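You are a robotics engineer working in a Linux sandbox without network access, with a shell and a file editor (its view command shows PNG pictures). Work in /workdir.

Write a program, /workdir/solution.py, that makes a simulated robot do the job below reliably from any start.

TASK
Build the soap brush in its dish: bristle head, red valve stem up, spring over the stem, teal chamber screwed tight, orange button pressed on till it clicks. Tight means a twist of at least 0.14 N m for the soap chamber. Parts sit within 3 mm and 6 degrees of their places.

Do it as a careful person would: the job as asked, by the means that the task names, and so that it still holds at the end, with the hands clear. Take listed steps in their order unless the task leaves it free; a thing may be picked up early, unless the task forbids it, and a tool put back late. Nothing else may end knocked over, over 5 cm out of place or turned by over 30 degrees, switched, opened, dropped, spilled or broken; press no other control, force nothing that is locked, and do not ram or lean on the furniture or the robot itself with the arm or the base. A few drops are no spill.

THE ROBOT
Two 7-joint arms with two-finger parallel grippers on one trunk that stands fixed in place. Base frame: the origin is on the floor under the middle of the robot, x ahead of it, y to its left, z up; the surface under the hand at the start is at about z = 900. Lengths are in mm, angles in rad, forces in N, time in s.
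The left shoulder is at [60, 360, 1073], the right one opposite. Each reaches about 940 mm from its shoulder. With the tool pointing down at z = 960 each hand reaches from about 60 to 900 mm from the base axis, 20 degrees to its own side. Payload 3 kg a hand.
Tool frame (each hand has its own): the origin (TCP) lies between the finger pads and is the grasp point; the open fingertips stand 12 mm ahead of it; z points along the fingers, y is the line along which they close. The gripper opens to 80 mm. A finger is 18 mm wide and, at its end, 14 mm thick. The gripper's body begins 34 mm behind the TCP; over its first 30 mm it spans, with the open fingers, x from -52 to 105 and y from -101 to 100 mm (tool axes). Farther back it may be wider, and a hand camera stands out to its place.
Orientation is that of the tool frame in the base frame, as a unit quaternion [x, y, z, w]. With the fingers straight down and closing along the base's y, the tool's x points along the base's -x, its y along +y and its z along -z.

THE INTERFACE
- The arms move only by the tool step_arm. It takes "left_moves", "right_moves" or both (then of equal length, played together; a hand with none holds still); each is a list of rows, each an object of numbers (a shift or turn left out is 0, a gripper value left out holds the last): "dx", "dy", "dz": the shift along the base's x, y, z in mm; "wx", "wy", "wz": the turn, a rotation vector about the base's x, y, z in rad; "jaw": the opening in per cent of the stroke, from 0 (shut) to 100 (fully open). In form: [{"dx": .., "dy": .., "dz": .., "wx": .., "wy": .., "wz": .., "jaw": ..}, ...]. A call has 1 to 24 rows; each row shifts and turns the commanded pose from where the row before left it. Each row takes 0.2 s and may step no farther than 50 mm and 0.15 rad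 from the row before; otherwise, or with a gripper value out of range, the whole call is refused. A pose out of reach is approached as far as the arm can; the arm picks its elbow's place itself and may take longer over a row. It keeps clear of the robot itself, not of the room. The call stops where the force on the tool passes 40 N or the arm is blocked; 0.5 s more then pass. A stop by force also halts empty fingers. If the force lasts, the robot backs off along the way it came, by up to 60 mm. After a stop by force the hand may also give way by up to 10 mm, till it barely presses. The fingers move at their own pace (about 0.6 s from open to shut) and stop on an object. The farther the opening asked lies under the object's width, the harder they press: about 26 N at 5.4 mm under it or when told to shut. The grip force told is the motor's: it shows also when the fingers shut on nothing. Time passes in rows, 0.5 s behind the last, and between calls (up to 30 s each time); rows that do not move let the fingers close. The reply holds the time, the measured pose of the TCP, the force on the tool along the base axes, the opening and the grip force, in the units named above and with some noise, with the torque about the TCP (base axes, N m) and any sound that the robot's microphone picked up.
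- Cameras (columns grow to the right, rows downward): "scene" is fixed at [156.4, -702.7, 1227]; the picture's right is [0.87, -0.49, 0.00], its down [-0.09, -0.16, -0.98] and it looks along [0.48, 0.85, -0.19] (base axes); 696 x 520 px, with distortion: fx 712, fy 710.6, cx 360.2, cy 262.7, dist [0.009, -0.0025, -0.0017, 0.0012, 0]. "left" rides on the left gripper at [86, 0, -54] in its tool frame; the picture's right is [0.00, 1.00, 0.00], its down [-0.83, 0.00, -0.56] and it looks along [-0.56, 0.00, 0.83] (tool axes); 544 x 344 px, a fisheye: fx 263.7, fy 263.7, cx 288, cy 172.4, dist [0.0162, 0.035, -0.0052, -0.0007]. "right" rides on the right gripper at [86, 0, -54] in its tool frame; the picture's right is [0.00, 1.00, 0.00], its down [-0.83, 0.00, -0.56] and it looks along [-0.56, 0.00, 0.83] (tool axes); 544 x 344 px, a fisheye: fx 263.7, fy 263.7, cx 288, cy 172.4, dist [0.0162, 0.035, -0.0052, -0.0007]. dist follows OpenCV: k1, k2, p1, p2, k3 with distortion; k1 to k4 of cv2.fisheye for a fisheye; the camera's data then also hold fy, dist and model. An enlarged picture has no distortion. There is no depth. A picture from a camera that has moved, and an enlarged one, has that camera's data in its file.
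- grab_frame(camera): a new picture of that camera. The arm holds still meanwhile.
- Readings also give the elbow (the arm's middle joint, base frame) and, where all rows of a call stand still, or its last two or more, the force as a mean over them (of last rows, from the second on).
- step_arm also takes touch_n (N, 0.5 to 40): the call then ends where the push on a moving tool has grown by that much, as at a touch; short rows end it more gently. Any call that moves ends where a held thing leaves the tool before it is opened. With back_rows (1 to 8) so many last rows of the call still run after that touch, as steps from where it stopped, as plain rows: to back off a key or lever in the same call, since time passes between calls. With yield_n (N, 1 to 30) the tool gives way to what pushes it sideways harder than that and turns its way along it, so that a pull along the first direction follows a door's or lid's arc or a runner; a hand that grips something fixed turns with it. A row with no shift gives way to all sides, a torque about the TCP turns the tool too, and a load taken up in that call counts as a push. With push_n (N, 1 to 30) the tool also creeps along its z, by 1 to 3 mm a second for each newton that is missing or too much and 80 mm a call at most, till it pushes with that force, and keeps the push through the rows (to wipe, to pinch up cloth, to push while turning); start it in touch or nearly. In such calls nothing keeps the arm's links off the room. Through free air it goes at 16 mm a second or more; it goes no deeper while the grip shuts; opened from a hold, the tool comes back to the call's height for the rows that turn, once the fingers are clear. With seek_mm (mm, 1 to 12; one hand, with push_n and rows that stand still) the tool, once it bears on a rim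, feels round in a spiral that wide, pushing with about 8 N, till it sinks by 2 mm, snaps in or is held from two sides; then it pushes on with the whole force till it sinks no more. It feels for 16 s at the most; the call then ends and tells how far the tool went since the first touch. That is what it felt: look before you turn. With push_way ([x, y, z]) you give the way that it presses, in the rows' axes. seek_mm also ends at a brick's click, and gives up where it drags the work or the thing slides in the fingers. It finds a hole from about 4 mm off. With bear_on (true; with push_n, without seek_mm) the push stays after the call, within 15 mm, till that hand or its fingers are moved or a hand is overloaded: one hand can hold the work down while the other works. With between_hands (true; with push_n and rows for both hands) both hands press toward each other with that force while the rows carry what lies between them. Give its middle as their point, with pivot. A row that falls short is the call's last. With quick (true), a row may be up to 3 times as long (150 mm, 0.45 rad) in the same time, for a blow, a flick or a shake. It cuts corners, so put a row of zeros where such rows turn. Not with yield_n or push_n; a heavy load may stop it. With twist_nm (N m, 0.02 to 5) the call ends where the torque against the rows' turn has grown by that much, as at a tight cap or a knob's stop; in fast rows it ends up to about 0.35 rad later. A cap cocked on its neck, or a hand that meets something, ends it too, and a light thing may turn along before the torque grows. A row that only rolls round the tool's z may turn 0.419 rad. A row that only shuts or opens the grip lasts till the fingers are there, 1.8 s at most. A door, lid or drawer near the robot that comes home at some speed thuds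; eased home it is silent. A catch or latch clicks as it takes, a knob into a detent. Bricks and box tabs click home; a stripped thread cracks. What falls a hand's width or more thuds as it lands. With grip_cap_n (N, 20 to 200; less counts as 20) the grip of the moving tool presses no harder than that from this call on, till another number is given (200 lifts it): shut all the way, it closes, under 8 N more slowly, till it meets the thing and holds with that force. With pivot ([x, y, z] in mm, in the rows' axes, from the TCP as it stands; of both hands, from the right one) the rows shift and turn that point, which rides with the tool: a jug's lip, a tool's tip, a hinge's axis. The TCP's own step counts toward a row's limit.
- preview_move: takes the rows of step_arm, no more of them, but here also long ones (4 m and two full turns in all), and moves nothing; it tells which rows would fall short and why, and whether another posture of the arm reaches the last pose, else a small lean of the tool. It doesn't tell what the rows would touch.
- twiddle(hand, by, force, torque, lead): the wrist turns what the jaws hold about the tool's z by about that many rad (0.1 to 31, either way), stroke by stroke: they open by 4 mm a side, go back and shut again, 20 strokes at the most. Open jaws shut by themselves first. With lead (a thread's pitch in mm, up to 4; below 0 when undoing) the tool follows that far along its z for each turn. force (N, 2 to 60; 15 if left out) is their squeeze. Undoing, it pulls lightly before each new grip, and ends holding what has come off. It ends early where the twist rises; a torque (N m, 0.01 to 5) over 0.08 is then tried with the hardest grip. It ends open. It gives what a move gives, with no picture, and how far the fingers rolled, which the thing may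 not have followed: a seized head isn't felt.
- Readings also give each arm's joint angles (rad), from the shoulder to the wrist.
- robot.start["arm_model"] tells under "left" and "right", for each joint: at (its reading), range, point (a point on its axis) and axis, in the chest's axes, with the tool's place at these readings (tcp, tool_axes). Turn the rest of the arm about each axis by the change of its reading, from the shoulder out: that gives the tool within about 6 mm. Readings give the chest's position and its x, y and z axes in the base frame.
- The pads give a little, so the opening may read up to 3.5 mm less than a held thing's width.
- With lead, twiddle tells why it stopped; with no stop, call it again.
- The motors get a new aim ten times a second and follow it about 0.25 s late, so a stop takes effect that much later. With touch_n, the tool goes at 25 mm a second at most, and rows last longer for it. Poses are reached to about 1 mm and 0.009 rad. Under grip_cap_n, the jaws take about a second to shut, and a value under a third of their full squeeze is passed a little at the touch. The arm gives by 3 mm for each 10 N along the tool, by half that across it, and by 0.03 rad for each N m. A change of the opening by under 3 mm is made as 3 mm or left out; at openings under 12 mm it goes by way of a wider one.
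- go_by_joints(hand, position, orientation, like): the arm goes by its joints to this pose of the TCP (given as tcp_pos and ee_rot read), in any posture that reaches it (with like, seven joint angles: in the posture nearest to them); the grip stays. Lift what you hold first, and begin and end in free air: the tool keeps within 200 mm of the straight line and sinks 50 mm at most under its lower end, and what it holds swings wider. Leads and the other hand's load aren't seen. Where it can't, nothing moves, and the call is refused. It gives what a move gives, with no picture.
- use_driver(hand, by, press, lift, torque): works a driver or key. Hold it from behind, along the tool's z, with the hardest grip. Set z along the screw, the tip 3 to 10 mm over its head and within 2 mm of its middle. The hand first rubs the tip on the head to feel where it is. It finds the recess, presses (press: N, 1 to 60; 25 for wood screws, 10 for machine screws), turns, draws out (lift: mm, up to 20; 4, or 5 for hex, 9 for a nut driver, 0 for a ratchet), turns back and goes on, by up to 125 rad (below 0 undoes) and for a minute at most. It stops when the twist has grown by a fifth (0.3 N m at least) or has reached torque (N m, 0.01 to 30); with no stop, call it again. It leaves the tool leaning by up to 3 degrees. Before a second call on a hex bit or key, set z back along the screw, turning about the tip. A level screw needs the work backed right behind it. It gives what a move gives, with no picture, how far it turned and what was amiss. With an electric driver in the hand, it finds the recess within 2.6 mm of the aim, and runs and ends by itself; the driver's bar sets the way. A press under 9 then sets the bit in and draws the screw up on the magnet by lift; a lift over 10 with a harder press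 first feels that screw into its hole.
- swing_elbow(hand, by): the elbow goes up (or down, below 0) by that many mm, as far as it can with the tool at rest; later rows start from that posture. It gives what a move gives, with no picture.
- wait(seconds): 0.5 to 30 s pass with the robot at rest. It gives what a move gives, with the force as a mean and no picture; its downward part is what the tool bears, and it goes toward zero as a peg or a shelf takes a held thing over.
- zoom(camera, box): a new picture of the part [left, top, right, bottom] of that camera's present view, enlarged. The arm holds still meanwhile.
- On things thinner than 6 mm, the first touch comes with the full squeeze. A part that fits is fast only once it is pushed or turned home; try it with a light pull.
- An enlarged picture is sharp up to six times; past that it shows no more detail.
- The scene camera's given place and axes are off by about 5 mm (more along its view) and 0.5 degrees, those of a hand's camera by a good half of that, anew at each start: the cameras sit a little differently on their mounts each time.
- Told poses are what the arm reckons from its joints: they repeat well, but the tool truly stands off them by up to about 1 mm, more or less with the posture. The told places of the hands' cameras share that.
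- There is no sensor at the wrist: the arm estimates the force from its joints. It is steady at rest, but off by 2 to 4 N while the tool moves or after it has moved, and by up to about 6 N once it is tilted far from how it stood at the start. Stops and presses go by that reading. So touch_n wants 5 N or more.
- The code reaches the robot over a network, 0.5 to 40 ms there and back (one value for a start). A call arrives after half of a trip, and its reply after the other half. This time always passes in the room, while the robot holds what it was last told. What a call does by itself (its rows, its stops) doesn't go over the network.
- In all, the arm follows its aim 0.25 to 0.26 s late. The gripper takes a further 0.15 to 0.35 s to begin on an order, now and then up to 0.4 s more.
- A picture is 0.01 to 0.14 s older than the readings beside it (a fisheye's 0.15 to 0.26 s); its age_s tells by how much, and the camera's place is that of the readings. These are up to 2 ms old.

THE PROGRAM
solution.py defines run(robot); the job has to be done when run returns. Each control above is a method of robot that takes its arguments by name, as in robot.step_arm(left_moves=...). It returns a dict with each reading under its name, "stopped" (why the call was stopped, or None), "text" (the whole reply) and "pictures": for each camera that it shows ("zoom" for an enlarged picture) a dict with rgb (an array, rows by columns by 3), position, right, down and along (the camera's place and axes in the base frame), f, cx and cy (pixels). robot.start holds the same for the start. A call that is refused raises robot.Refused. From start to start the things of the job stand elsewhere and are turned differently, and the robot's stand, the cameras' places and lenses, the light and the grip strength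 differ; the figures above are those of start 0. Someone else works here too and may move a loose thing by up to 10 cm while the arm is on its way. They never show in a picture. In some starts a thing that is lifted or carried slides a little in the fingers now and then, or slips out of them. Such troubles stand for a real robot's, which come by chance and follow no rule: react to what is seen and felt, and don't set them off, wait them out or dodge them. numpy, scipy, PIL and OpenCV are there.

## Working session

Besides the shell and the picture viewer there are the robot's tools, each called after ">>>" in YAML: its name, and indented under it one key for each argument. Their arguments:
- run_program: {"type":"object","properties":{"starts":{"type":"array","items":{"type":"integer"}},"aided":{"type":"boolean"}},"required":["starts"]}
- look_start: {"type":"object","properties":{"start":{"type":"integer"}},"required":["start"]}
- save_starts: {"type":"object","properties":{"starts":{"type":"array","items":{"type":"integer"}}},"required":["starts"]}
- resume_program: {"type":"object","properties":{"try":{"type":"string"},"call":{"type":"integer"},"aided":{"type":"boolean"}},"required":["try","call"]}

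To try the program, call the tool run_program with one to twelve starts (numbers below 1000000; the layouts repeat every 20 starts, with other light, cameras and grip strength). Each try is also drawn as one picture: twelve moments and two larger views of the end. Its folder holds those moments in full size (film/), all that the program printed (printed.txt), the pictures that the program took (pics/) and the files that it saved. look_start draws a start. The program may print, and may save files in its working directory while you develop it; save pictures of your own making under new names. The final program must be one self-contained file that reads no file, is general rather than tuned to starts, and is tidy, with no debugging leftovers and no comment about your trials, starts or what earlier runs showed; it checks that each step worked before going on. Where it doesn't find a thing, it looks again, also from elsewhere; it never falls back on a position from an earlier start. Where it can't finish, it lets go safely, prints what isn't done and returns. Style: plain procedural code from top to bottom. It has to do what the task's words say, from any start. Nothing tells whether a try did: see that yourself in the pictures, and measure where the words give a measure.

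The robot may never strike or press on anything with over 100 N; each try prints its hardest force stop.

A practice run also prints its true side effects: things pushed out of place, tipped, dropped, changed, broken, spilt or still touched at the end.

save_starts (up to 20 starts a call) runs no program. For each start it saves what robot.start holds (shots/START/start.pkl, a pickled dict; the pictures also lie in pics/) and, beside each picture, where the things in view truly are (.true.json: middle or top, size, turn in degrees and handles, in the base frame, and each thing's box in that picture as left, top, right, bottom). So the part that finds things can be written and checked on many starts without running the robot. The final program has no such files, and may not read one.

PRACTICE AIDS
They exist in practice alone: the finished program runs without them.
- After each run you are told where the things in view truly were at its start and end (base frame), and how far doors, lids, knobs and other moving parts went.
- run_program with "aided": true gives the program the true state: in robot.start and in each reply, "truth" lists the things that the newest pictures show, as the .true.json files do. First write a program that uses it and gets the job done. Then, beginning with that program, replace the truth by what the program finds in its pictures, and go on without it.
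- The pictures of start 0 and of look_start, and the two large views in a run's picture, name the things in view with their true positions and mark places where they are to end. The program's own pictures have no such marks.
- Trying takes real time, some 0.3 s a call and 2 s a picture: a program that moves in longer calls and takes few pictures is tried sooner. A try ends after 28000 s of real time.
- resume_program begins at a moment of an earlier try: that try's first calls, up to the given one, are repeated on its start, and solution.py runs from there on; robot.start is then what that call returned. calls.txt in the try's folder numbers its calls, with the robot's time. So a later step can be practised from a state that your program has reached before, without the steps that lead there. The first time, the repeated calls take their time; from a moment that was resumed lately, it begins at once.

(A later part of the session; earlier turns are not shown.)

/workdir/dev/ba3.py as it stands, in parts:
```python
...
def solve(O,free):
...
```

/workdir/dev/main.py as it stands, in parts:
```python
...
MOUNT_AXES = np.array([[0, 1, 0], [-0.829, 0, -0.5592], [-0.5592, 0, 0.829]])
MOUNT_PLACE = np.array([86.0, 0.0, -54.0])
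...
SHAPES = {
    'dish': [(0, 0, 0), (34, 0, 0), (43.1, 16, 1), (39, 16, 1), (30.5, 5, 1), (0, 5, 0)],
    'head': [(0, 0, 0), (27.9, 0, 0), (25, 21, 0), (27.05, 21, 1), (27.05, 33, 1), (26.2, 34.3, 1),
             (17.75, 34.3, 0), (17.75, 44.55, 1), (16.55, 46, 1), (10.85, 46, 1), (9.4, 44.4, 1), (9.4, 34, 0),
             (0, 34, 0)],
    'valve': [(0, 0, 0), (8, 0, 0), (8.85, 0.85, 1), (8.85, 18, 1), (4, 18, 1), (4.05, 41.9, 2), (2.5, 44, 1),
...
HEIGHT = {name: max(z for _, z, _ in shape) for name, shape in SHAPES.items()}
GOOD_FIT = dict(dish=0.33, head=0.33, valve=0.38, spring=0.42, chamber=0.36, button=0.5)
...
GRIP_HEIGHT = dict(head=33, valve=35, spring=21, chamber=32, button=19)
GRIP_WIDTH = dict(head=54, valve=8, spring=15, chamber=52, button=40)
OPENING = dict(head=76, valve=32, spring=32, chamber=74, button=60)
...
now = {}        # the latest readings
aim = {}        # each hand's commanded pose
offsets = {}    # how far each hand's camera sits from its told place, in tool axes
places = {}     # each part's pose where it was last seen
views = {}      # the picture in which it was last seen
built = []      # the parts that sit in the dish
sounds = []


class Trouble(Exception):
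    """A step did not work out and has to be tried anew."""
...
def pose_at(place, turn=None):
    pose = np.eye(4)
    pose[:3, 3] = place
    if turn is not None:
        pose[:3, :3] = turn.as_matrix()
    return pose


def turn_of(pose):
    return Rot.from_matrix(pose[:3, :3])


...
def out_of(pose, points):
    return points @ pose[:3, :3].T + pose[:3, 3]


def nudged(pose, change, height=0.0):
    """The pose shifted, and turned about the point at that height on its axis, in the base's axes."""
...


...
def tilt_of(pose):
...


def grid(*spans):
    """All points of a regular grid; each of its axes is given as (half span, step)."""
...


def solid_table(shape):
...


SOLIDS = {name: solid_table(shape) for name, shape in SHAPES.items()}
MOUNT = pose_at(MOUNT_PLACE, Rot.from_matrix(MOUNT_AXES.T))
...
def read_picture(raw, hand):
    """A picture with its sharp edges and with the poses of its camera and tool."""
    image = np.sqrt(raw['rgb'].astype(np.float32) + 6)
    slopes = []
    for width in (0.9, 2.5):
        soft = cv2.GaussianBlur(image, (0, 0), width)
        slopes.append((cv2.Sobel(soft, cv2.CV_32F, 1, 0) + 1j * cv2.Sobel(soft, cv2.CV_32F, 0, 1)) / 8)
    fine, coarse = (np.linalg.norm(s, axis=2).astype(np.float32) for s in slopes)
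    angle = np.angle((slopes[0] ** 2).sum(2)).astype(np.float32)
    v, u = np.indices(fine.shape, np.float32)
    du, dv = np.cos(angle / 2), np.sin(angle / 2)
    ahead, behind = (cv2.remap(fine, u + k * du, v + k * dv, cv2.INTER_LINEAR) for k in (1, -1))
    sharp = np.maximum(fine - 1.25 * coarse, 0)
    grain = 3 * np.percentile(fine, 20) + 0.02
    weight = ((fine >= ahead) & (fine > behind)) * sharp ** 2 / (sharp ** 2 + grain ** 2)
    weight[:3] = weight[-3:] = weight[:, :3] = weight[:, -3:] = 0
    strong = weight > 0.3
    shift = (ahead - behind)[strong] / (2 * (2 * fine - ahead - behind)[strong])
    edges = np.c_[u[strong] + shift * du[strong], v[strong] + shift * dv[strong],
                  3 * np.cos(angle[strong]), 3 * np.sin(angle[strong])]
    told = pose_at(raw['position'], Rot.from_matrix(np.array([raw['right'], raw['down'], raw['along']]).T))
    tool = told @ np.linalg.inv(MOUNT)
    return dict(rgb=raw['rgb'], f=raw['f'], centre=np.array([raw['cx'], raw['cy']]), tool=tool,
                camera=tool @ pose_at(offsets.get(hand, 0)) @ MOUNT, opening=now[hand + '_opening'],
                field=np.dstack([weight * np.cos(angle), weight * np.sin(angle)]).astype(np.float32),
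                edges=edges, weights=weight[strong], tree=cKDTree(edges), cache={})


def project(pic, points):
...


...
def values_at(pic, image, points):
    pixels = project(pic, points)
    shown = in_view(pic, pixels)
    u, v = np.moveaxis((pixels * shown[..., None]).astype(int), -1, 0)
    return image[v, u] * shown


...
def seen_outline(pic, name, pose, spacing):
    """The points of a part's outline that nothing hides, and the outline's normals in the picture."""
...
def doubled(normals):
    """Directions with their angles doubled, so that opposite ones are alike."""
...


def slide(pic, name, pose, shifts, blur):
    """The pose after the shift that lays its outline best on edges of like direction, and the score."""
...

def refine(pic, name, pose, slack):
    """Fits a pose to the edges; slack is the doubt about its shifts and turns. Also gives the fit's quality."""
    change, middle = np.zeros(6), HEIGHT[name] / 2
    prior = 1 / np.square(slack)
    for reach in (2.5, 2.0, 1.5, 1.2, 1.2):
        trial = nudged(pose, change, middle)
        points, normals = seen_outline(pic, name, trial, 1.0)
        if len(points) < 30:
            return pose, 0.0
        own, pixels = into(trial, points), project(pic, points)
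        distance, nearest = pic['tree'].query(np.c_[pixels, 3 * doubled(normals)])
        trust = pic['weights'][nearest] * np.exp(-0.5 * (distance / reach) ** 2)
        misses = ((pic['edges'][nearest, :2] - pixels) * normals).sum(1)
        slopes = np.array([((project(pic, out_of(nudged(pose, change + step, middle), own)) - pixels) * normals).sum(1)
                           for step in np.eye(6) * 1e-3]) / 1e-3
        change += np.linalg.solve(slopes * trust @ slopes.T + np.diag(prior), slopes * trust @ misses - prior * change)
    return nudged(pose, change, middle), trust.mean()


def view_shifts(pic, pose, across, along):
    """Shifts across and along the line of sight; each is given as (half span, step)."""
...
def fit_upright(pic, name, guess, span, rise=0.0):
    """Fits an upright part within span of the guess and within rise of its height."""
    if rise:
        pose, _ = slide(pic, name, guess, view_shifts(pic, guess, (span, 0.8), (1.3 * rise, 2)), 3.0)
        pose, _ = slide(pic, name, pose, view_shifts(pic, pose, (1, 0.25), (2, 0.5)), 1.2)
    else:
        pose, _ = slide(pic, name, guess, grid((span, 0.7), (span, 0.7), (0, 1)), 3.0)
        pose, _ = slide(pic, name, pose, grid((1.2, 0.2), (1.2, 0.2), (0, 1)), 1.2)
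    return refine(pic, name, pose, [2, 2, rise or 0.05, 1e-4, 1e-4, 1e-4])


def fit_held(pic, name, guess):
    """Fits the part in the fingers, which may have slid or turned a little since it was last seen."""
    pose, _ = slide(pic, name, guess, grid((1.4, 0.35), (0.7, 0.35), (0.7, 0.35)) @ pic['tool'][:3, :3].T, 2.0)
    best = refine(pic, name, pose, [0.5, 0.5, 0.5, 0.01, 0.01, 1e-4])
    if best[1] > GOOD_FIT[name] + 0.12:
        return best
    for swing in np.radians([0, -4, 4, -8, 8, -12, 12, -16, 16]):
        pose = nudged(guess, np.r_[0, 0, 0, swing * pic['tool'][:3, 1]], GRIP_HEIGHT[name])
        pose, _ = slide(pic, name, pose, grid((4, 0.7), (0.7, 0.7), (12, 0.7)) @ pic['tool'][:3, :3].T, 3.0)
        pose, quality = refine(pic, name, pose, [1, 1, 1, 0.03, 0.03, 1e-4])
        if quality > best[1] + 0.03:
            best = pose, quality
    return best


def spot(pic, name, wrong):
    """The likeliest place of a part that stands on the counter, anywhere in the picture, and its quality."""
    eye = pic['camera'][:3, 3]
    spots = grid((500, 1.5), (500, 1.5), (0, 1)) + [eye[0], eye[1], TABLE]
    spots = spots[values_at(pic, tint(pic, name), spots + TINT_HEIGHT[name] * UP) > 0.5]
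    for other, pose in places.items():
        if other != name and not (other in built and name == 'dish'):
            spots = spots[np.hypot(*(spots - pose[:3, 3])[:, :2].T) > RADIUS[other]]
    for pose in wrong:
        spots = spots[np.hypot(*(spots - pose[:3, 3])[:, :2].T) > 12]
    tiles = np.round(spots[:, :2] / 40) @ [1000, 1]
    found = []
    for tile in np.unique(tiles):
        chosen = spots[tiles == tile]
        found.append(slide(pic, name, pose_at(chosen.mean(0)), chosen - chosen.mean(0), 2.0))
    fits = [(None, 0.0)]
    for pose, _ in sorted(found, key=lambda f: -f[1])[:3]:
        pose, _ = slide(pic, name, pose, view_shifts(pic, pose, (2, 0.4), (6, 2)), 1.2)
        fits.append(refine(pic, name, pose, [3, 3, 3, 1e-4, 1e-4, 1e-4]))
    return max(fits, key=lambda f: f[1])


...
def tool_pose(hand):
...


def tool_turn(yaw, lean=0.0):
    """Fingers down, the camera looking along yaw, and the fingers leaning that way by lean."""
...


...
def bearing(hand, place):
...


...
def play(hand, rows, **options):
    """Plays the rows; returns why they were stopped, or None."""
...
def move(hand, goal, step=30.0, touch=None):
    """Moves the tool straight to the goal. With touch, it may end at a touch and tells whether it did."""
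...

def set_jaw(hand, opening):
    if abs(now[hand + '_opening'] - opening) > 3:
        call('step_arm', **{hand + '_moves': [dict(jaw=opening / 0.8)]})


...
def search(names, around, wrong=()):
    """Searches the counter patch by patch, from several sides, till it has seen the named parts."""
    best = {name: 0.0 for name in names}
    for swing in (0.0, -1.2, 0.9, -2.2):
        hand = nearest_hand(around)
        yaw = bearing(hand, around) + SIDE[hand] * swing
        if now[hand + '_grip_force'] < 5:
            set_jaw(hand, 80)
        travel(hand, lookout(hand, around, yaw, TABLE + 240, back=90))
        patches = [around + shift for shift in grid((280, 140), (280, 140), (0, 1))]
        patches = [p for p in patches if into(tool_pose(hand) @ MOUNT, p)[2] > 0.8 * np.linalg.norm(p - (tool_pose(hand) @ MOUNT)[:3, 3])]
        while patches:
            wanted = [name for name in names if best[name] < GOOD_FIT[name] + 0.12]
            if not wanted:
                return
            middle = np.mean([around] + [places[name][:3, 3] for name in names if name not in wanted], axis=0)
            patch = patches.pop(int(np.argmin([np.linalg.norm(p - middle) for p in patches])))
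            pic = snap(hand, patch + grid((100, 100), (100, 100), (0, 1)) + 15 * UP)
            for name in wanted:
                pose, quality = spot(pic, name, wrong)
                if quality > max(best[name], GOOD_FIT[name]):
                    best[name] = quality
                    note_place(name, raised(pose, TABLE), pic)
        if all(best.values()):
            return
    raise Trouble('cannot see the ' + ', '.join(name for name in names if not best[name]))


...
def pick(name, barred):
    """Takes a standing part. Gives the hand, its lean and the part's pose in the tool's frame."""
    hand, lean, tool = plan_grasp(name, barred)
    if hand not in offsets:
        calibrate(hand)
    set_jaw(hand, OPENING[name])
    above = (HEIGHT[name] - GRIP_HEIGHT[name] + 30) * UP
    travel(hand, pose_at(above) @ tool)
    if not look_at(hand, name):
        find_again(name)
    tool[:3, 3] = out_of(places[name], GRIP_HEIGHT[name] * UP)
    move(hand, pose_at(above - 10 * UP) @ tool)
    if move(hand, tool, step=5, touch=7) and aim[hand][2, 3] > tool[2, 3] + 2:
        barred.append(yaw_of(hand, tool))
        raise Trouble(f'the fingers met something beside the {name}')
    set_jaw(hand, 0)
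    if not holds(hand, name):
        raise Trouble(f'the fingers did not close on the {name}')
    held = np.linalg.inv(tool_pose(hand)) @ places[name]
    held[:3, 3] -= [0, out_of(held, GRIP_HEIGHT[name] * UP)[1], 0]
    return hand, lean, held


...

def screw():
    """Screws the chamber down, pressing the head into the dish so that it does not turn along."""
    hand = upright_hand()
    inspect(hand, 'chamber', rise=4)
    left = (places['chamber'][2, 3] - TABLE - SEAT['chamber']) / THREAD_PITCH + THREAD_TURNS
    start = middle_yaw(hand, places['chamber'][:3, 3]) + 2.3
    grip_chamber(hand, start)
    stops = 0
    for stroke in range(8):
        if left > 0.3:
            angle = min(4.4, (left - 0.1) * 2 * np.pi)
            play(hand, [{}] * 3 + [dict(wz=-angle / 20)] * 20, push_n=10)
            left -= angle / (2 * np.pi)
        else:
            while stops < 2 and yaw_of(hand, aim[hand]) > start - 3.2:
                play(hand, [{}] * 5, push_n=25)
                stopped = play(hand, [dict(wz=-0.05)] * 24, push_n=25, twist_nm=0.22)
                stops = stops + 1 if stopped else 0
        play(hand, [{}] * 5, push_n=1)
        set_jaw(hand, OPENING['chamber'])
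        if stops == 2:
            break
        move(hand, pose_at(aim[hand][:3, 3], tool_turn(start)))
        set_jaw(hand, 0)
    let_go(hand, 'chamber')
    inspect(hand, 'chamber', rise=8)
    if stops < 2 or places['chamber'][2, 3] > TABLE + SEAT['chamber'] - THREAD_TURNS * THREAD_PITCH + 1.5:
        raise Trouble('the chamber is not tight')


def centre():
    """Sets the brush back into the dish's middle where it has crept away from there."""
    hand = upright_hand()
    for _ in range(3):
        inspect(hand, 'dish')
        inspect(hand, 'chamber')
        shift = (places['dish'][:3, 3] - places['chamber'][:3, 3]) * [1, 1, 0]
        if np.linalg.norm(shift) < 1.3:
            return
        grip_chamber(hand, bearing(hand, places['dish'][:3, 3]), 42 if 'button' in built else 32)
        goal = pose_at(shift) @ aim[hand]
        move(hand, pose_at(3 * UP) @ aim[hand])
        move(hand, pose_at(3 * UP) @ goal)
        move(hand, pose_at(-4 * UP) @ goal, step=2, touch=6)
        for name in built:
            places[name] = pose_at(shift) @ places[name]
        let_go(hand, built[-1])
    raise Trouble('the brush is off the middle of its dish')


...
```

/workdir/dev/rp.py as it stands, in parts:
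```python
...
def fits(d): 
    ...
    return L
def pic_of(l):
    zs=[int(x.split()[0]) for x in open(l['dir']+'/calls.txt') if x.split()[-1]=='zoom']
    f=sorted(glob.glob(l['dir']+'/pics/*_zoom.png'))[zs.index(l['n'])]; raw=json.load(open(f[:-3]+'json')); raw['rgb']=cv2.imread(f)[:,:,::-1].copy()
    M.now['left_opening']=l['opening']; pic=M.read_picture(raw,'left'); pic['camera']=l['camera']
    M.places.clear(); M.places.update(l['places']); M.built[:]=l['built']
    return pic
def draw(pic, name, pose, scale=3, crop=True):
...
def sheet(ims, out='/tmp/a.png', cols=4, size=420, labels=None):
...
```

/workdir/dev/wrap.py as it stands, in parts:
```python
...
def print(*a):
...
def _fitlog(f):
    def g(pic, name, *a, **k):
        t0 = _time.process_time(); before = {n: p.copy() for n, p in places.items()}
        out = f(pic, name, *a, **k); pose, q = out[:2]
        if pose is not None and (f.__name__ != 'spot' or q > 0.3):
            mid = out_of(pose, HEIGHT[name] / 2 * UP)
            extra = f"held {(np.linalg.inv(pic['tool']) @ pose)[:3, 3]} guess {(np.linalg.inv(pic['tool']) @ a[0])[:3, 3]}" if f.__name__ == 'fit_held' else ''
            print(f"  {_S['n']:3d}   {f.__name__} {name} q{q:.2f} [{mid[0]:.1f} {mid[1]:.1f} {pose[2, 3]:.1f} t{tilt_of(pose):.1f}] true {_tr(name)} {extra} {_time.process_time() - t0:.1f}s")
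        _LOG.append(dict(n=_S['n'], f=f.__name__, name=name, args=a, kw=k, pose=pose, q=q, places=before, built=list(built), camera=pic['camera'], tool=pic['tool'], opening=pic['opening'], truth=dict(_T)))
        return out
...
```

View /tmp/a.png

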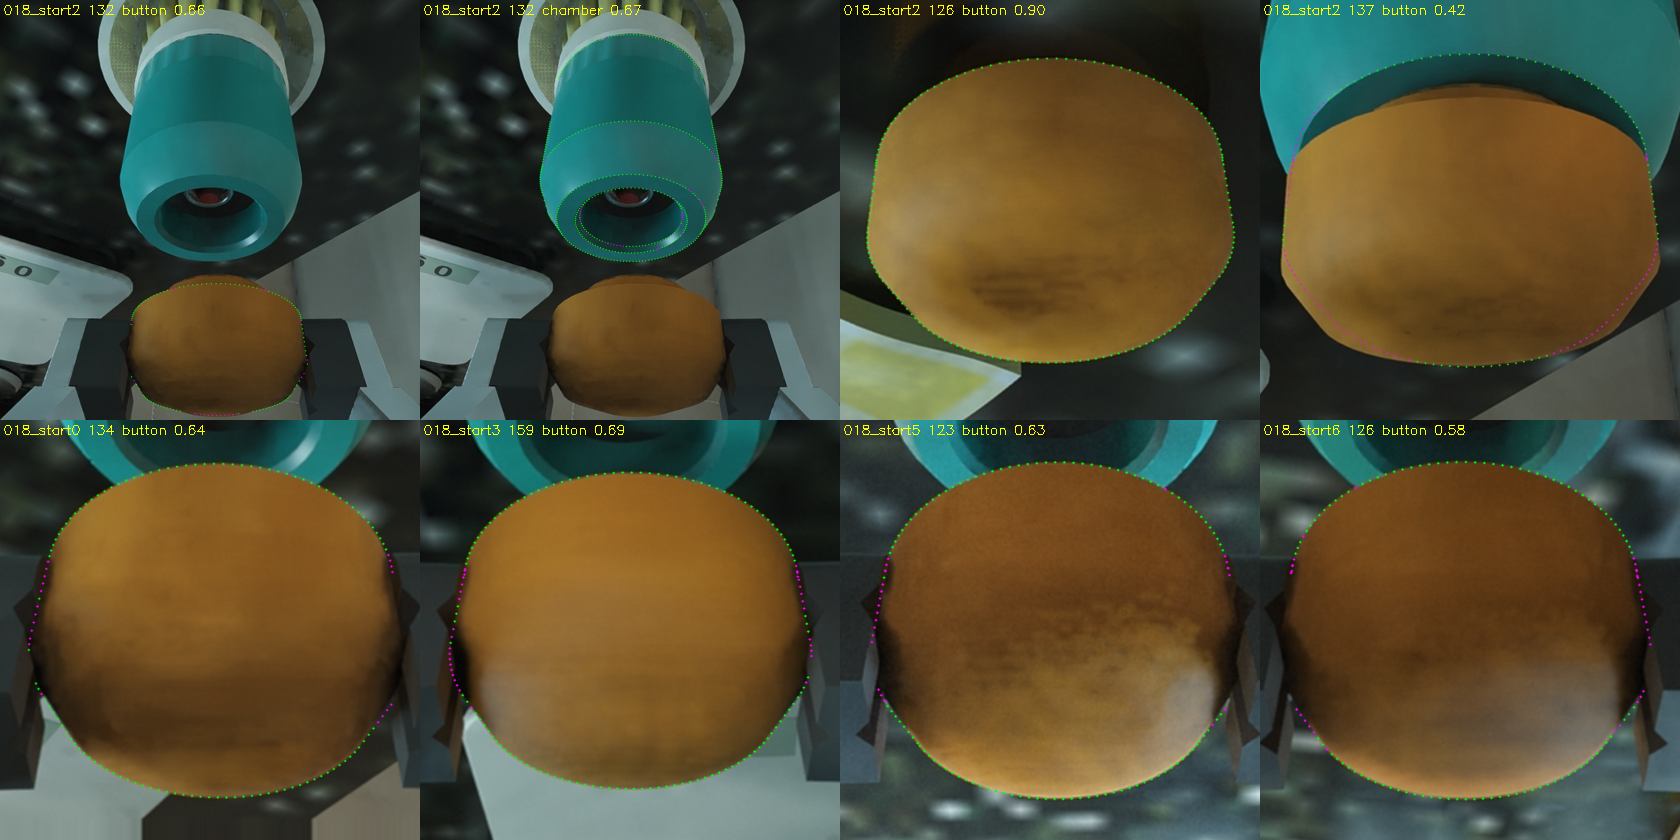

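```bash
cd /workdir && for s in 0 2 3 5 6; do echo start $s; grep -B2 -A3 "'push_n': 25" runs/018_start$s/log.txt | grep -v "^--" | sed 's/STOP stopped in/STOP/; s/(.* hand).*//' | cut -c1-150; grep -A3 ">> centre" runs/018_start$s/log.txt | head -3| cut -c1-120; done; grep -h "grip_force\|grip force" -r runs/018_start0/printed.txt | head -2
```

```text
start 0
  102 t181 r n2  [574.8 -16.  969.8] yaw210 lean0.3 o73.9 F[-2.   1.2 -0.1] Tz-0.05  
  103 t182 r n1  [574.8 -16.  969.7] yaw210 lean0.3 o51.6 F[-1.9  1.2  0.1] Tz-0.04  
  104 t184 r n5 {'push_n': 25} [575.9 -15.5 969.1] yaw210 lean0.8 o51.6 F[-4.6 -0.2 24.1] Tz-0.01  
  105 t187 r n24 {'push_n': 25, 'twist_nm': 0.22} [576.1 -15.2 969.3] yaw187 lean1.0 o51.6 F[-2.  -0.8  1.7] Tz0.01 STOP row 9 
  106 t188 r n5 {'push_n': 25} [577.4 -14.  968.9] yaw187 lean1.5 o51.6 F[-6.9 -4.1 25.8] Tz-0.02  
  107 t190 r n24 {'push_n': 25, 'twist_nm': 0.22} [578.3 -13.2 969.1] yaw182 lean1.6 o51.6 F[-2.3  0.9  0.9] Tz-0.04 STOP row 3 
  108 t191 r n5 {'push_n': 1} [578.3 -13.2 969. ] yaw182 lean1.7 o51.6 F[-2.2  1.1  1.3] Tz-0.05  
  109 t192 r n1  [578.1 -13.  967.8] yaw182 lean1.6 o73.7 F[-1.6  1.5 -0.7] Tz0.01  
  110 t193 r n4  [ 578.1  -12.8 1023.9] yaw182 lean1.7 o73.7 F[-2.5  0.1 -1.3] Tz-0.08  
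>> centre
  112   fit_upright dish q0.73 [576.7 -15.0 899.9 t0.0] true [577 -15 900-916 t0]  0.1s
  113   fit_upright chamber q0.57 [577.6 -12.6 939.0 t0.1] true [578 -12 939-991 t0]  0.1s
start 2
   92 t157 l n1  [691.7 136.  973.2] yaw67 lean0.3 o73.6 F[-1.  -0.1  1.1] Tz0.03  
   93 t159 l n1  [691.7 136.1 973.2] yaw67 lean0.3 o51.6 F[-0.7  0.   0.7] Tz0.0  
   94 t160 l n5 {'push_n': 25} [692.5 135.6 972.7] yaw67 lean0.6 o51.6 F[-4.9  1.3 23.6] Tz0.01  
   95 t165 l n24 {'push_n': 25, 'twist_nm': 0.22} [694.6 134.3 972.5] yaw26 lean0.4 o51.6 F[-1.5 -0.4  5.2] Tz-0.06 STOP row 16 
   96 t166 l n5 {'push_n': 25} [695.4 134.6 972.3] yaw26 lean0.8 o51.6 F[-4.   1.3 25.1] Tz-0.05  
   97 t168 l n24 {'push_n': 25, 'twist_nm': 0.22} [696.4 135.8 972.6] yaw24 lean0.9 o51.6 F[-0.8  1.4  5.4] Tz0.04 STOP row 3 
   98 t169 l n5 {'push_n': 1} [696.8 135.5 974.7] yaw23 lean0.8 o51.6 F[-0.4 -0.7  1.6] Tz0.12  
   99 t170 l n1  [696.9 135.5 974.8] yaw23 lean0.8 o73.6 F[-0.2 -0.7  1.7] Tz0.13  
  100 t171 l n4  [ 696.5  135.5 1025.3] yaw23 lean0.8 o73.6 F[ 0.1 -0.6  2.3] Tz-0.03  
>> centre
  102   fit_upright dish q0.73 [692.9 136.6 899.9 t0.0] true [694 136 900-916 t0]  0.1s
  103   fit_upright chamber q0.60 [694.9 135.7 939.0 t0.3] true [696 135 939-991 t0]  0.1s
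start 3
   93 t159 r n4  [445.9  22.6 970.5] yaw221 lean0.3 o74.5 F[ 0.1 -0.4  0.7] Tz-0.08  
   94 t161 r n1  [445.9  22.6 970.5] yaw221 lean0.3 o51.5 F[ 0.3 -0.5  0.7] Tz-0.07  
   95 t162 r n5 {'push_n': 25} [446.8  23.7 970.2] yaw221 lean0.7 o51.5 F[-2.3 -3.7 25.1] Tz-0.06  
   96 t164 r n24 {'push_n': 25, 'twist_nm': 0.22} [447.1  24.3 970.5] yaw213 lean0.7 o51.5 F[-1.1 -0.4  1.2] Tz-0.01 STOP row 4 
   97 t165 r n5 {'push_n': 25} [448.1  25.1 969.9] yaw213 lean0.9 o51.5 F[-5.2 -3.6 25.1] Tz0.01  
   98 t167 r n24 {'push_n': 25, 'twist_nm': 0.22} [448.3  25.3 970.3] yaw207 lean1.0 o51.5 F[-0.3 -0.6  2.3] Tz0.04 STOP row 3 
   99 t168 r n5 {'push_n': 1} [448.8  25.  970.4] yaw207 lean0.9 o51.5 F[-0.6 -0.1  0.1] Tz0.01  
  100 t169 r n1  [448.8  25.  970.5] yaw207 lean1.0 o74.5 F[-0.3  0.1 -0.3] Tz0.01  
  101 t171 r n4  [ 448.7   24.8 1025. ] yaw207 lean1.0 o74.5 F[ 0.  -0.4  0. ] Tz-0.13  
>> centre
  103   fit_upright dish q0.74 [447.2 23.5 899.8 t0.0] true [448 23 900-916 t0]  0.2s
  104   fit_upright chamber q0.59 [448.3 26.0 938.8 t0.2] true [449 25 939-991 t0]  0.2s
start 5
   91 t160 l n3  [390.8  20.  969.1] yaw41 lean0.6 o73.6 F[0.6 0.9 1. ] Tz-0.1  
   92 t162 l n1  [390.7  20.  969.1] yaw41 lean0.5 o50.8 F[0.7 0.8 1.3] Tz-0.1  
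   93 t163 l n5 {'push_n': 25} [391.3  19.  968.7] yaw41 lean0.5 o50.8 F[-3.2  5.2 25.2] Tz-0.11  
   94 t165 l n24 {'push_n': 25, 'twist_nm': 0.22} [392.   18.5 969. ] yaw33 lean0.3 o50.8 F[0.5 0.6 1.4] Tz-0.05 STOP row 4 
   95 t166 l n5 {'push_n': 25} [393.   17.2 968.6] yaw33 lean0.4 o50.8 F[-3.3  4.7 24.9] Tz-0.04  
   96 t168 l n24 {'push_n': 25, 'twist_nm': 0.22} [393.8  17.  969. ] yaw19 lean0.6 o50.8 F[-0.2  1.5  1.9] Tz-0.02 STOP row 6 
   97 t170 l n5 {'push_n': 1} [393.8  17.  968.9] yaw19 lean0.6 o50.8 F[-0.6  1.8  1.9] Tz-0.03  
   98 t171 l n1  [393.7  17.1 967.8] yaw19 lean0.6 o73.6 F[-0.5  1.  -0.3] Tz-0.01  
   99 t172 l n4  [ 393.4   17.4 1024.5] yaw19 lean0.6 o73.6 F[-0.2 -0.5 -1.4] Tz-0.04  
>> centre
  101   fit_upright dish q0.67 [392.0 19.2 900.0 t0.0] true [393 20 900-916 t0]  0.1s
  102   fit_upright chamber q0.52 [393.1 17.1 939.2 t0.2] true [394 17 939-991 t0]  0.2s
start 6
   94 t162 l n5  [498.1  75.7 969.5] yaw54 lean0.3 o74.2 F[ 0.1  0.  -1.2] Tz-0.06  
   95 t164 l n1  [498.   75.7 969.5] yaw54 lean0.3 o51.1 F[ 0.1  0.  -1.3] Tz-0.04  
   96 t166 l n5 {'push_n': 25} [498.6  75.1 969.1] yaw54 lean0.5 o51.1 F[-3.5  3.  25.6] Tz-0.07  
   97 t168 l n24 {'push_n': 25, 'twist_nm': 0.22} [499.7  74.7 969.3] yaw41 lean0.3 o51.1 F[-0.5  0.5  2.1] Tz0.02 STOP row 6 
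   98 t170 l n5 {'push_n': 25} [500.7  73.8 969.1] yaw41 lean0.3 o51.1 F[-5.3  3.9 25.1] Tz0.01  
   99 t173 l n24 {'push_n': 25, 'twist_nm': 0.22} [501.2  73.2 969.4] yaw23 lean0.6 o51.1 F[-2.  -0.2  0.6] Tz0.08 STOP row 8 
  100 t174 l n5 {'push_n': 1} [501.2  73.2 969.4] yaw23 lean0.6 o51.1 F[-2.  -0.1  1. ] Tz0.07  
  101 t175 l n1  [501.1  73.1 968.1] yaw23 lean0.6 o74.2 F[-0.9  0.2 -0.5] Tz0.1  
  102 t177 l n4  [ 501.5   72.8 1024.7] yaw23 lean0.6 o74.2 F[ 0.5  1.1 -0.4] Tz-0.13  
>> centre
  104   fit_upright dish q0.65 [498.7 74.6 899.9 t0.0] true [499 74 900-916 t0]  0.1s
  105   fit_upright chamber q0.59 [501.0 72.8 939.1 t0.4] true [501 73 939-991 t0]  0.1s
```

```bash
cd /workdir && cat > dev/bt.py <<'E'
import sys,re; sys.path.insert(0,'dev')
import numpy as np, main as M, rp
D=[]
for d in ['runs/018_start%d'%s for s in (0,2,3,5,6)]+['runs/017_start1']:
    log=open(d+'/log.txt' if '018' in d else d+'/printed.txt').read()
    for l in rp.fits(d):
        if l['name']!='button' or l['f']=='spot' or l['q']<.55: continue
        p=rp.pic_of(l)
        if l['f']=='fit_held':
            g=l['args'][0].copy(); m=re.findall(r'\n\s+%d t\d+ [lr] n.*?\[([^\]]*)\]'%(l['n']-1),log)[0]
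            t=l['truth']['push button']; g[2,3]=np.array(m.split(),float)[2]-18.9-(np.array(m.split(),float)[2]-l['tool'][2,3])*1; 
            D.append((p,g,'held'))
        else: D.append((p,l['pose'],'up'))
M.places.clear(); print(len(D))
def across(p,g):
    pose,_=M.slide(p,'button',g,M.view_shifts(p,g,(1.5,.15),(0,1)),1.2)
    P,N=M.seen_outline(p,'button',pose,1.0); d,i=p['tree'].query(np.c_[M.project(p,P),3*M.doubled(N)])
    return pose,(p['weights'][i]*np.exp(-.5*(d/1.2)**2)).mean()
def score(x):
    M.SHAPES['button']=[(0,0,0),(13,0,0),(13,x[1],0),(x[0],x[1],1),(x[0],x[2],2),(x[3],x[4],2),(x[5],x[6],2),(0,x[7],2)]; M.SOLIDS['button']=M.solid_table(M.SHAPES['button'])
    return [across(p,g)[1] for p,g,k in D]
x=np.array([20.05,5.9,15.9,16.1,20.9,9,23,23.5]); best=np.mean(score(x)); print(np.round(score(x),2))
for step in (.3,.15,.07):
    for rep in range(2):
        for k in range(8):
            for s in (1,-1):
                y=x.copy(); y[k]+=s*step*(3 if k==5 else 1); b=np.mean(score(y))
                if b>best: x,best=y,b; break
    print(x,best)
print(np.round(score(x),2),[k for _,_,k in D])
H=[(p,g) for p,g,k in D if k=='held']
rp.sheet([rp.draw(p,'button',across(p,g)[0]) for p,g in H],cols=3,size=500)
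for p,g in H:
    a=across(p,g)[0]; b,q=M.refine(p,'button',a,[2,2,2,1e-4,1e-4,1e-4]); print(p['tool'][:3,:3].T@(a-g)[:3,3],p['tool'][:3,:3].T@(b-g)[:3,3],q)
E
time python3 dev/bt.py
```

```text
21
[0.82 0.42 0.88 0.87 0.9  0.46 0.88 0.51 0.9  0.81 0.42 0.87 0.86 0.88 0.38 0.84 0.82 0.82 0.51 0.89 0.89]
[20.05  5.9  15.9  16.1  20.9   9.   23.   23.5 ] 0.7444068352189471
[20.05  5.9  15.9  16.1  20.9   9.   23.   23.5 ] 0.7444068352189471
[20.05  5.9  15.9  16.1  20.9   9.   23.   23.5 ] 0.7444068352189471
[0.82 0.42 0.88 0.87 0.9  0.46 0.88 0.51 0.9  0.81 0.42 0.87 0.86 0.88 0.38 0.84 0.82 0.82 0.51 0.89 0.89] ['up', 'held', 'up', 'up', 'up', 'held', 'up', 'held', 'up', 'up', 'held', 'up', 'up', 'up', 'held', 'up', 'up', 'up', 'held', 'up', 'up']
[-0.18  1.2  -0.24] [-1.03  0.85  0.41] 0.4880709640434239
[ 0.23 -1.2   0.39] [-0.84 -0.87  1.07] 0.49885450661498815
[0.25 0.15 0.37] [-0.49  0.12  0.92] 0.6658122560932034
[-0.17  0.9  -0.25] [-1.06  0.52  0.32] 0.48935422747997315
[ 0.08 -1.05  0.13] [-0.44 -0.72  0.58] 0.40790080033497333
[-0.09 -0.15 -0.12] [-0.15 -0.25 -0.06] 0.4979619569283211
real	0m19.833s
user	0m19.782s
sys	0m0.180s
```

View /tmp/a.png

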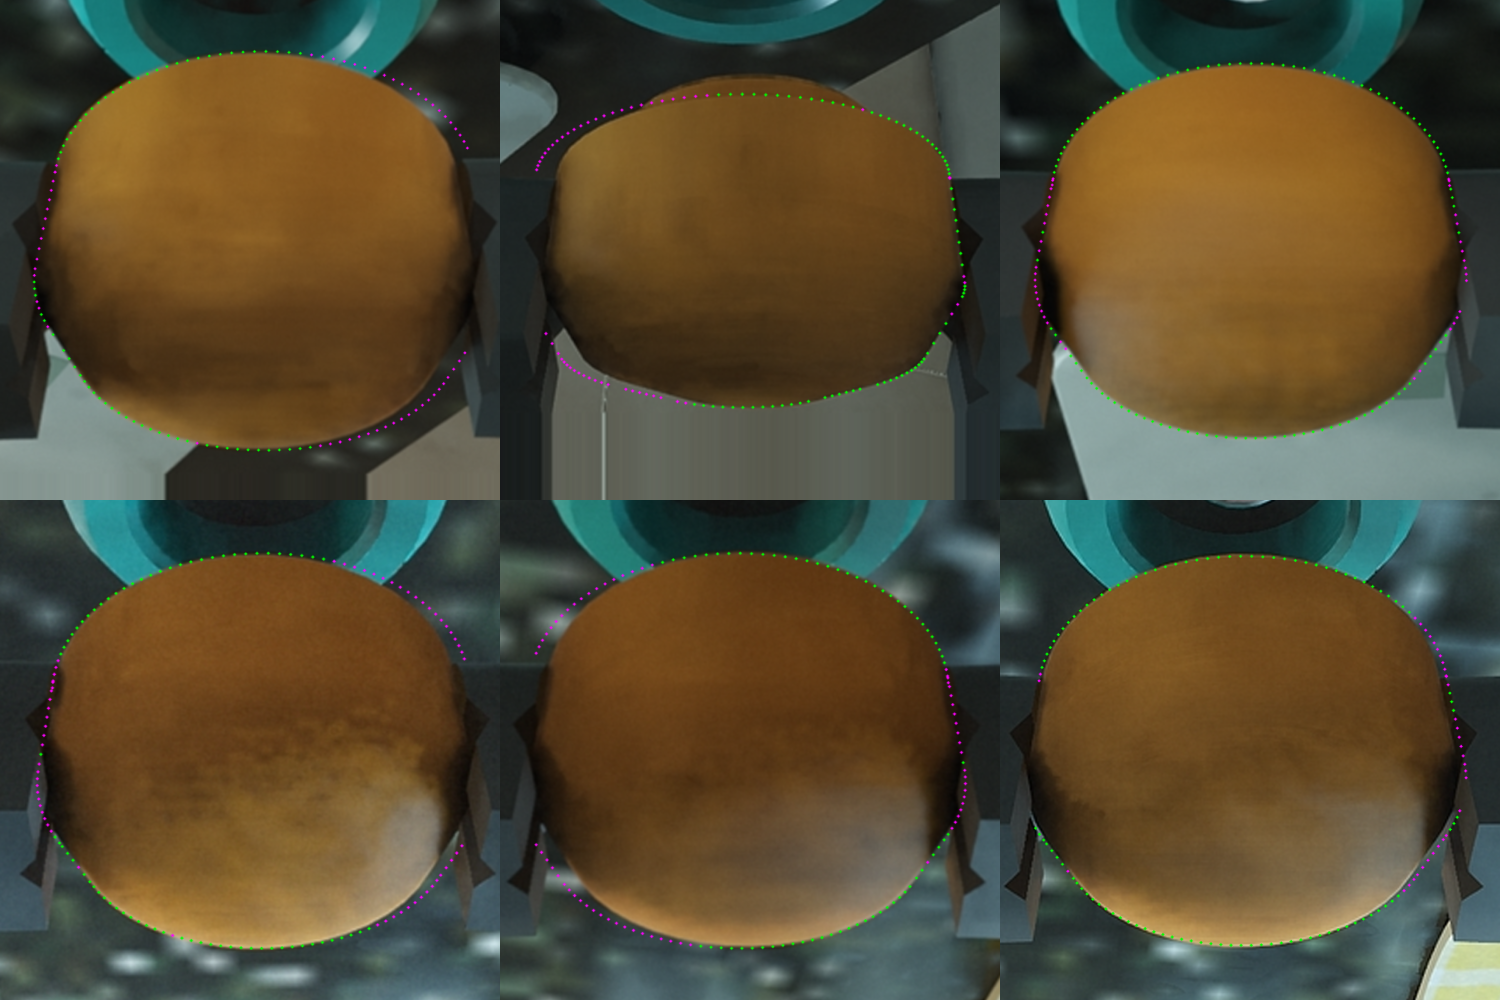

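```bash
cd /workdir && python3 - <<'E'
s=open('dev/main.py').read()
def rep(a,b,n=1):
    global s
    assert s.count(a)>=1,a
    s=s.replace(a,b) if n==0 else s.replace(a,b,n)
rep("""built = []      # the parts that sit in the dish
""","""built = []      # the parts that sit in the dish
holding = {}    # the part that a hand holds
""")
rep("""    told = pose_at(raw['position'], Rot.from_matrix(np.array([raw['right'], raw['down'], raw['along']]).T))
    tool = told @ np.linalg.inv(MOUNT)
    return dict(rgb=raw['rgb'], f=raw['f'], centre=np.array([raw['cx'], raw['cy']]), tool=tool,
                camera=tool @ pose_at(offsets.get(hand, 0)) @ MOUNT, opening=now[hand + '_opening'],
""","""    turn = Rot.from_matrix(np.array([raw['right'], raw['down'], raw['along']]).T)
    camera = pose_at(now[hand + '_tcp_pos'] + turn.apply(MOUNT_AXES @ (MOUNT_PLACE + offsets.get(hand, 0))), turn)
    return dict(rgb=raw['rgb'], f=raw['f'], centre=np.array([raw['cx'], raw['cy']]), tool=tool_pose(hand),
                camera=camera, opening=now[hand + '_opening'], holding=holding.get(hand),
""")
rep("""    pixels = project(pic, points)
    seen = ~hidden""","""    if name == pic['holding'] == 'button':
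        across = pic['tool'][:3, 1]
        points -= np.outer((points - pose[:3, 3]) @ across, across) * (1 - (pic['opening'] + 0.5) / GRIP_WIDTH[name])
    pixels = project(pic, points)
    seen = ~hidden""")
# refine: slack may be a covariance
rep("""def refine(pic, name, pose, slack):
    \"\"\"Fits a pose to the edges; slack is the doubt about its shifts and turns. Also gives the fit's quality.\"\"\"
    change, middle = np.zeros(6), HEIGHT[name] / 2
    prior = 1 / np.square(slack)
""","""def refine(pic, name, pose, freedoms):
    \"\"\"Fits a pose to the edges, and gives the fit's quality. Each freedom is a likely shift and turn of the part.\"\"\"
    amounts, middle = np.zeros(len(freedoms)), HEIGHT[name] / 2
""")
rep("""        trial = nudged(pose, change, middle)
        points, normals = seen_outline(pic, name, trial, 1.0)""","""        trial = nudged(pose, amounts @ freedoms, middle)
        points, normals = seen_outline(pic, name, trial, 1.0)""")
rep("""        slopes = np.array([((project(pic, out_of(nudged(pose, change + step, middle), own)) - pixels) * normals).sum(1)
                           for step in np.eye(6) * 1e-3]) / 1e-3
        change += np.linalg.solve(slopes * trust @ slopes.T + np.diag(prior), slopes * trust @ misses - prior * change)
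    return nudged(pose, change, middle), trust.mean()
""","""        moved = [out_of(nudged(pose, amounts @ freedoms + step / 1000, middle), own) for step in freedoms]
        slopes = 1000 * ((project(pic, np.array(moved)) - pixels) * normals).sum(2)
        amounts += np.linalg.solve(slopes * trust @ slopes.T + np.eye(len(amounts)), slopes * trust @ misses - amounts)
    return nudged(pose, amounts @ freedoms, middle), trust.mean()


def freedoms(shifts=(), turns=()):
    return np.array([[*shift, 0, 0, 0] for shift in shifts] + [[0, 0, 0, *turn] for turn in turns])
""")
rep("refine(pic, name, pose, [2, 2, rise or 0.05, 1e-4, 1e-4, 1e-4])","refine(pic, name, pose, freedoms(np.diag([2, 2, rise])))")
rep("refine(pic, name, pose, [3, 3, 3, 1e-4, 1e-4, 1e-4])","refine(pic, name, pose, freedoms(3 * np.eye(3)))")
old=s[s.index("def fit_held"):s.index("def spot(")]
rep(old,'''def fit_held(pic, name, guess):
    """Fits the part in the fingers, which may have slid or turned a little since it was last seen."""
    x, y, z = pic['tool'][:3, :3].T
    pose, _ = slide(pic, name, guess, grid((1.4, 0.35), (0.7, 0.35)) @ [x, y], 2.0)
    best = refine(pic, name, pose, freedoms([0.5 * x, 0.5 * y, 0.03 * z], [0.004 * x]))
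    if best[1] > GOOD_FIT[name] + 0.1:
        return best
    bar = best[1] + 0.06
    for swing in np.radians([0, -4, 4, -8, 8, -12, 12, -16, 16]):
        pose = nudged(guess, np.r_[0, 0, 0, swing * y], GRIP_HEIGHT[name])
        pose, _ = slide(pic, name, pose, grid((4, 0.7), (0.7, 0.7), (12, 0.7)) @ [x, y, z], 3.0)
        pose, quality = refine(pic, name, pose, freedoms([x, y, z], [0.01 * x, 0.03 * y]))
        if quality > bar:
            best, bar = (pose, quality), quality + 0.02
    return best


''')
rep("""        raise Trouble(f'the fingers did not close on the {name}')
    held =""","""        raise Trouble(f'the fingers did not close on the {name}')
    holding[hand] = name
    held =""")
rep("""def set_jaw(hand, opening):
""","""def set_jaw(hand, opening):
    holding.pop(hand, None)
""")
rep("""        if now[hand + '_grip_force'] < 5:
""","""        if hand not in holding:
""")
rep("""            play(hand, [{}] * 3 + [dict(wz=-angle / 20)] * 20, push_n=10)
""","""            play(hand, bracing(hand, axis, 10, 3) + [dict(wz=-angle / 20)] * 20, push_n=10)
""")
rep("""                play(hand, [{}] * 5, push_n=25)
""","""                play(hand, bracing(hand, axis, 25, 5), push_n=25)
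""")
rep("""        play(hand, [{}] * 5, push_n=1)
        set_jaw(hand, OPENING['chamber'])
        if stops == 2:
            break
        move(hand, pose_at(aim[hand][:3, 3], tool_turn(start)))
""","""        play(hand, bracing(hand, axis, 0 if stops else -10, 5), push_n=1)
        set_jaw(hand, OPENING['chamber'])
        if stops == 2:
            break
        move(hand, pose_at([*axis[:2], aim[hand][2, 3]], tool_turn(start)))
""")
rep("""    stops = 0
    for stroke""","""    axis, stops = places['chamber'][:3, 3], 0
    for stroke""")
rep("""def screw():
""","""def bracing(hand, axis, force, count):
    \"\"\"Rows that keep the tool over the axis while its push grows by that force, which bends the arm outward.\"\"\"
    way = bearing(hand, axis)
    dx, dy = (axis - aim[hand][:3, 3])[:2] - 0.085 * force * np.array([np.cos(way), np.sin(way)])
    return [dict(dx=dx / count, dy=dy / count)] * count


def screw():
""")
rep("if np.linalg.norm(shift) < 1.3:","if np.linalg.norm(shift) < 1.7:")
open('dev/main.py','w').write(s)
s=open('dev/wrap.py').read()
rep("opening=pic['opening'],","opening=pic['opening'], holding=pic['holding'],")
open('dev/wrap.py','w').write(s)
s=open('dev/rp.py').read()
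rep("M.now['left_opening']=l['opening']; pic=M.read_picture(raw,'left'); pic['camera']=l['camera']","M.now.update(left_opening=l['opening'],left_tcp_pos=l['tool'][:3,3],left_ee_rot=M.turn_of(l['tool']).as_quat()); pic=M.read_picture(raw,'left'); pic['camera']=l['camera']; pic['holding']=l.get('holding')")
open('dev/rp.py','w').write(s)
E
cat dev/main.py dev/wrap.py > solution.py; python3 -c "
import sys; sys.path.insert(0,'dev')
import rp, main as M, numpy as np
for d in ['runs/018_start%d'%s for s in (0,2,3,5,6)]:
  for l in rp.fits(d):
    if l['f']=='fit_held':
        l['holding']=l['name']; p=rp.pic_of(l); g=l['args'][0]; pose,q=M.fit_held(p,l['name'],g); print(d[-6:],l['name'],round(q,2),round(l['q'],2),p['tool'][:3,:3].T@(pose-g)[:3,3],round(M.tilt_of(pose),1))
"
```

```text
start0 head 0.53 0.55 [-0.12 -0.05  0.18] 0.2
start0 valve 0.53 0.57 [-0.32 -0.22  0.04] 0.6
start0 spring 0.45 0.48 [ 0.51 -0.11  0.  ] 0.6
start0 chamber 0.56 0.56 [0.77 0.32 0.71] 0.2
start0 button 0.61 0.64 [-0.03  0.44  0.03] 0.1
start2 head 0.48 0.51 [ 0.21 -0.09  0.16] 0.2
start2 valve 0.5 0.54 [0.61 0.06 0.03] 0.4
start2 spring 0.52 0.51 [0.42 0.13 0.  ] 0.3
start2 chamber 0.56 0.58 [-0.46  0.11  0.05] 0.4
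start2 button 0.65 0.66 [ 0.33 -0.17  0.05] 0.2
start3 head 0.52 0.52 [-0.19  0.03  0.91] 0.3
start3 valve 0.5 0.5 [-0.19  0.04  1.2 ] 0.2
start3 spring 0.49 0.5 [-0.97  0.25  2.07] 1.0
start3 chamber 0.55 0.63 [0.37 0.04 0.18] 0.2
start3 button 0.7 0.69 [ 1.67  0.15 -0.38] 1.2
start5 head 0.41 0.44 [0.07 0.28 0.11] 0.2
start5 valve 0.54 0.54 [ 0.06  0.32 -0.01] 0.1
start5 spring 0.46 0.48 [-0.04  0.27 -0.01] 0.5
start5 chamber 0.44 0.45 [0.04 0.14 0.02] 0.5
start5 button 0.72 0.63 [ 1.94  0.36 -1.36] 2.1
start6 head 0.47 0.51 [-0.3  -0.13  0.24] 0.3
start6 valve 0.45 0.48 [ 0.17 -0.31  0.03] 0.5
start6 spring 0.47 0.47 [ 0.86 -0.22  0.01] 0.4
start6 chamber 0.51 0.51 [ 1.07 -0.42  0.73] 0.5
start6 button 0.67 0.58 [ 1.95 -0.22 -0.8 ] 1.5
```

```bash
cd /workdir && python3 - <<'E'
s=open('dev/main.py').read()
def rep(a,b):
    global s
    assert s.count(a)==1,a
    s=s.replace(a,b)
rep("""grid((1.4, 0.35), (0.7, 0.35)) @ [x, y], 2.0)
    best = refine(pic, name, pose, freedoms([0.5 * x, 0.5 * y, 0.03 * z], [0.004 * x]))
    if best[1] > GOOD_FIT[name] + 0.1:
        return best
    bar = best[1] + 0.06
""","""grid((0.7, 0.35), (1.4, 0.35)) @ [y, z], 2.0)
    best = refine(pic, name, pose, freedoms([0.5 * y, 0.5 * z]))
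    if best[1] > GOOD_FIT[name] and np.linalg.norm((best[0] - guess)[:3, 3]) < 1.3:
        return best
    bar = best[1] + 0.03
""")
open('dev/main.py','w').write(s)
E
cat dev/main.py dev/wrap.py > solution.py
```

```text
(no output)
```

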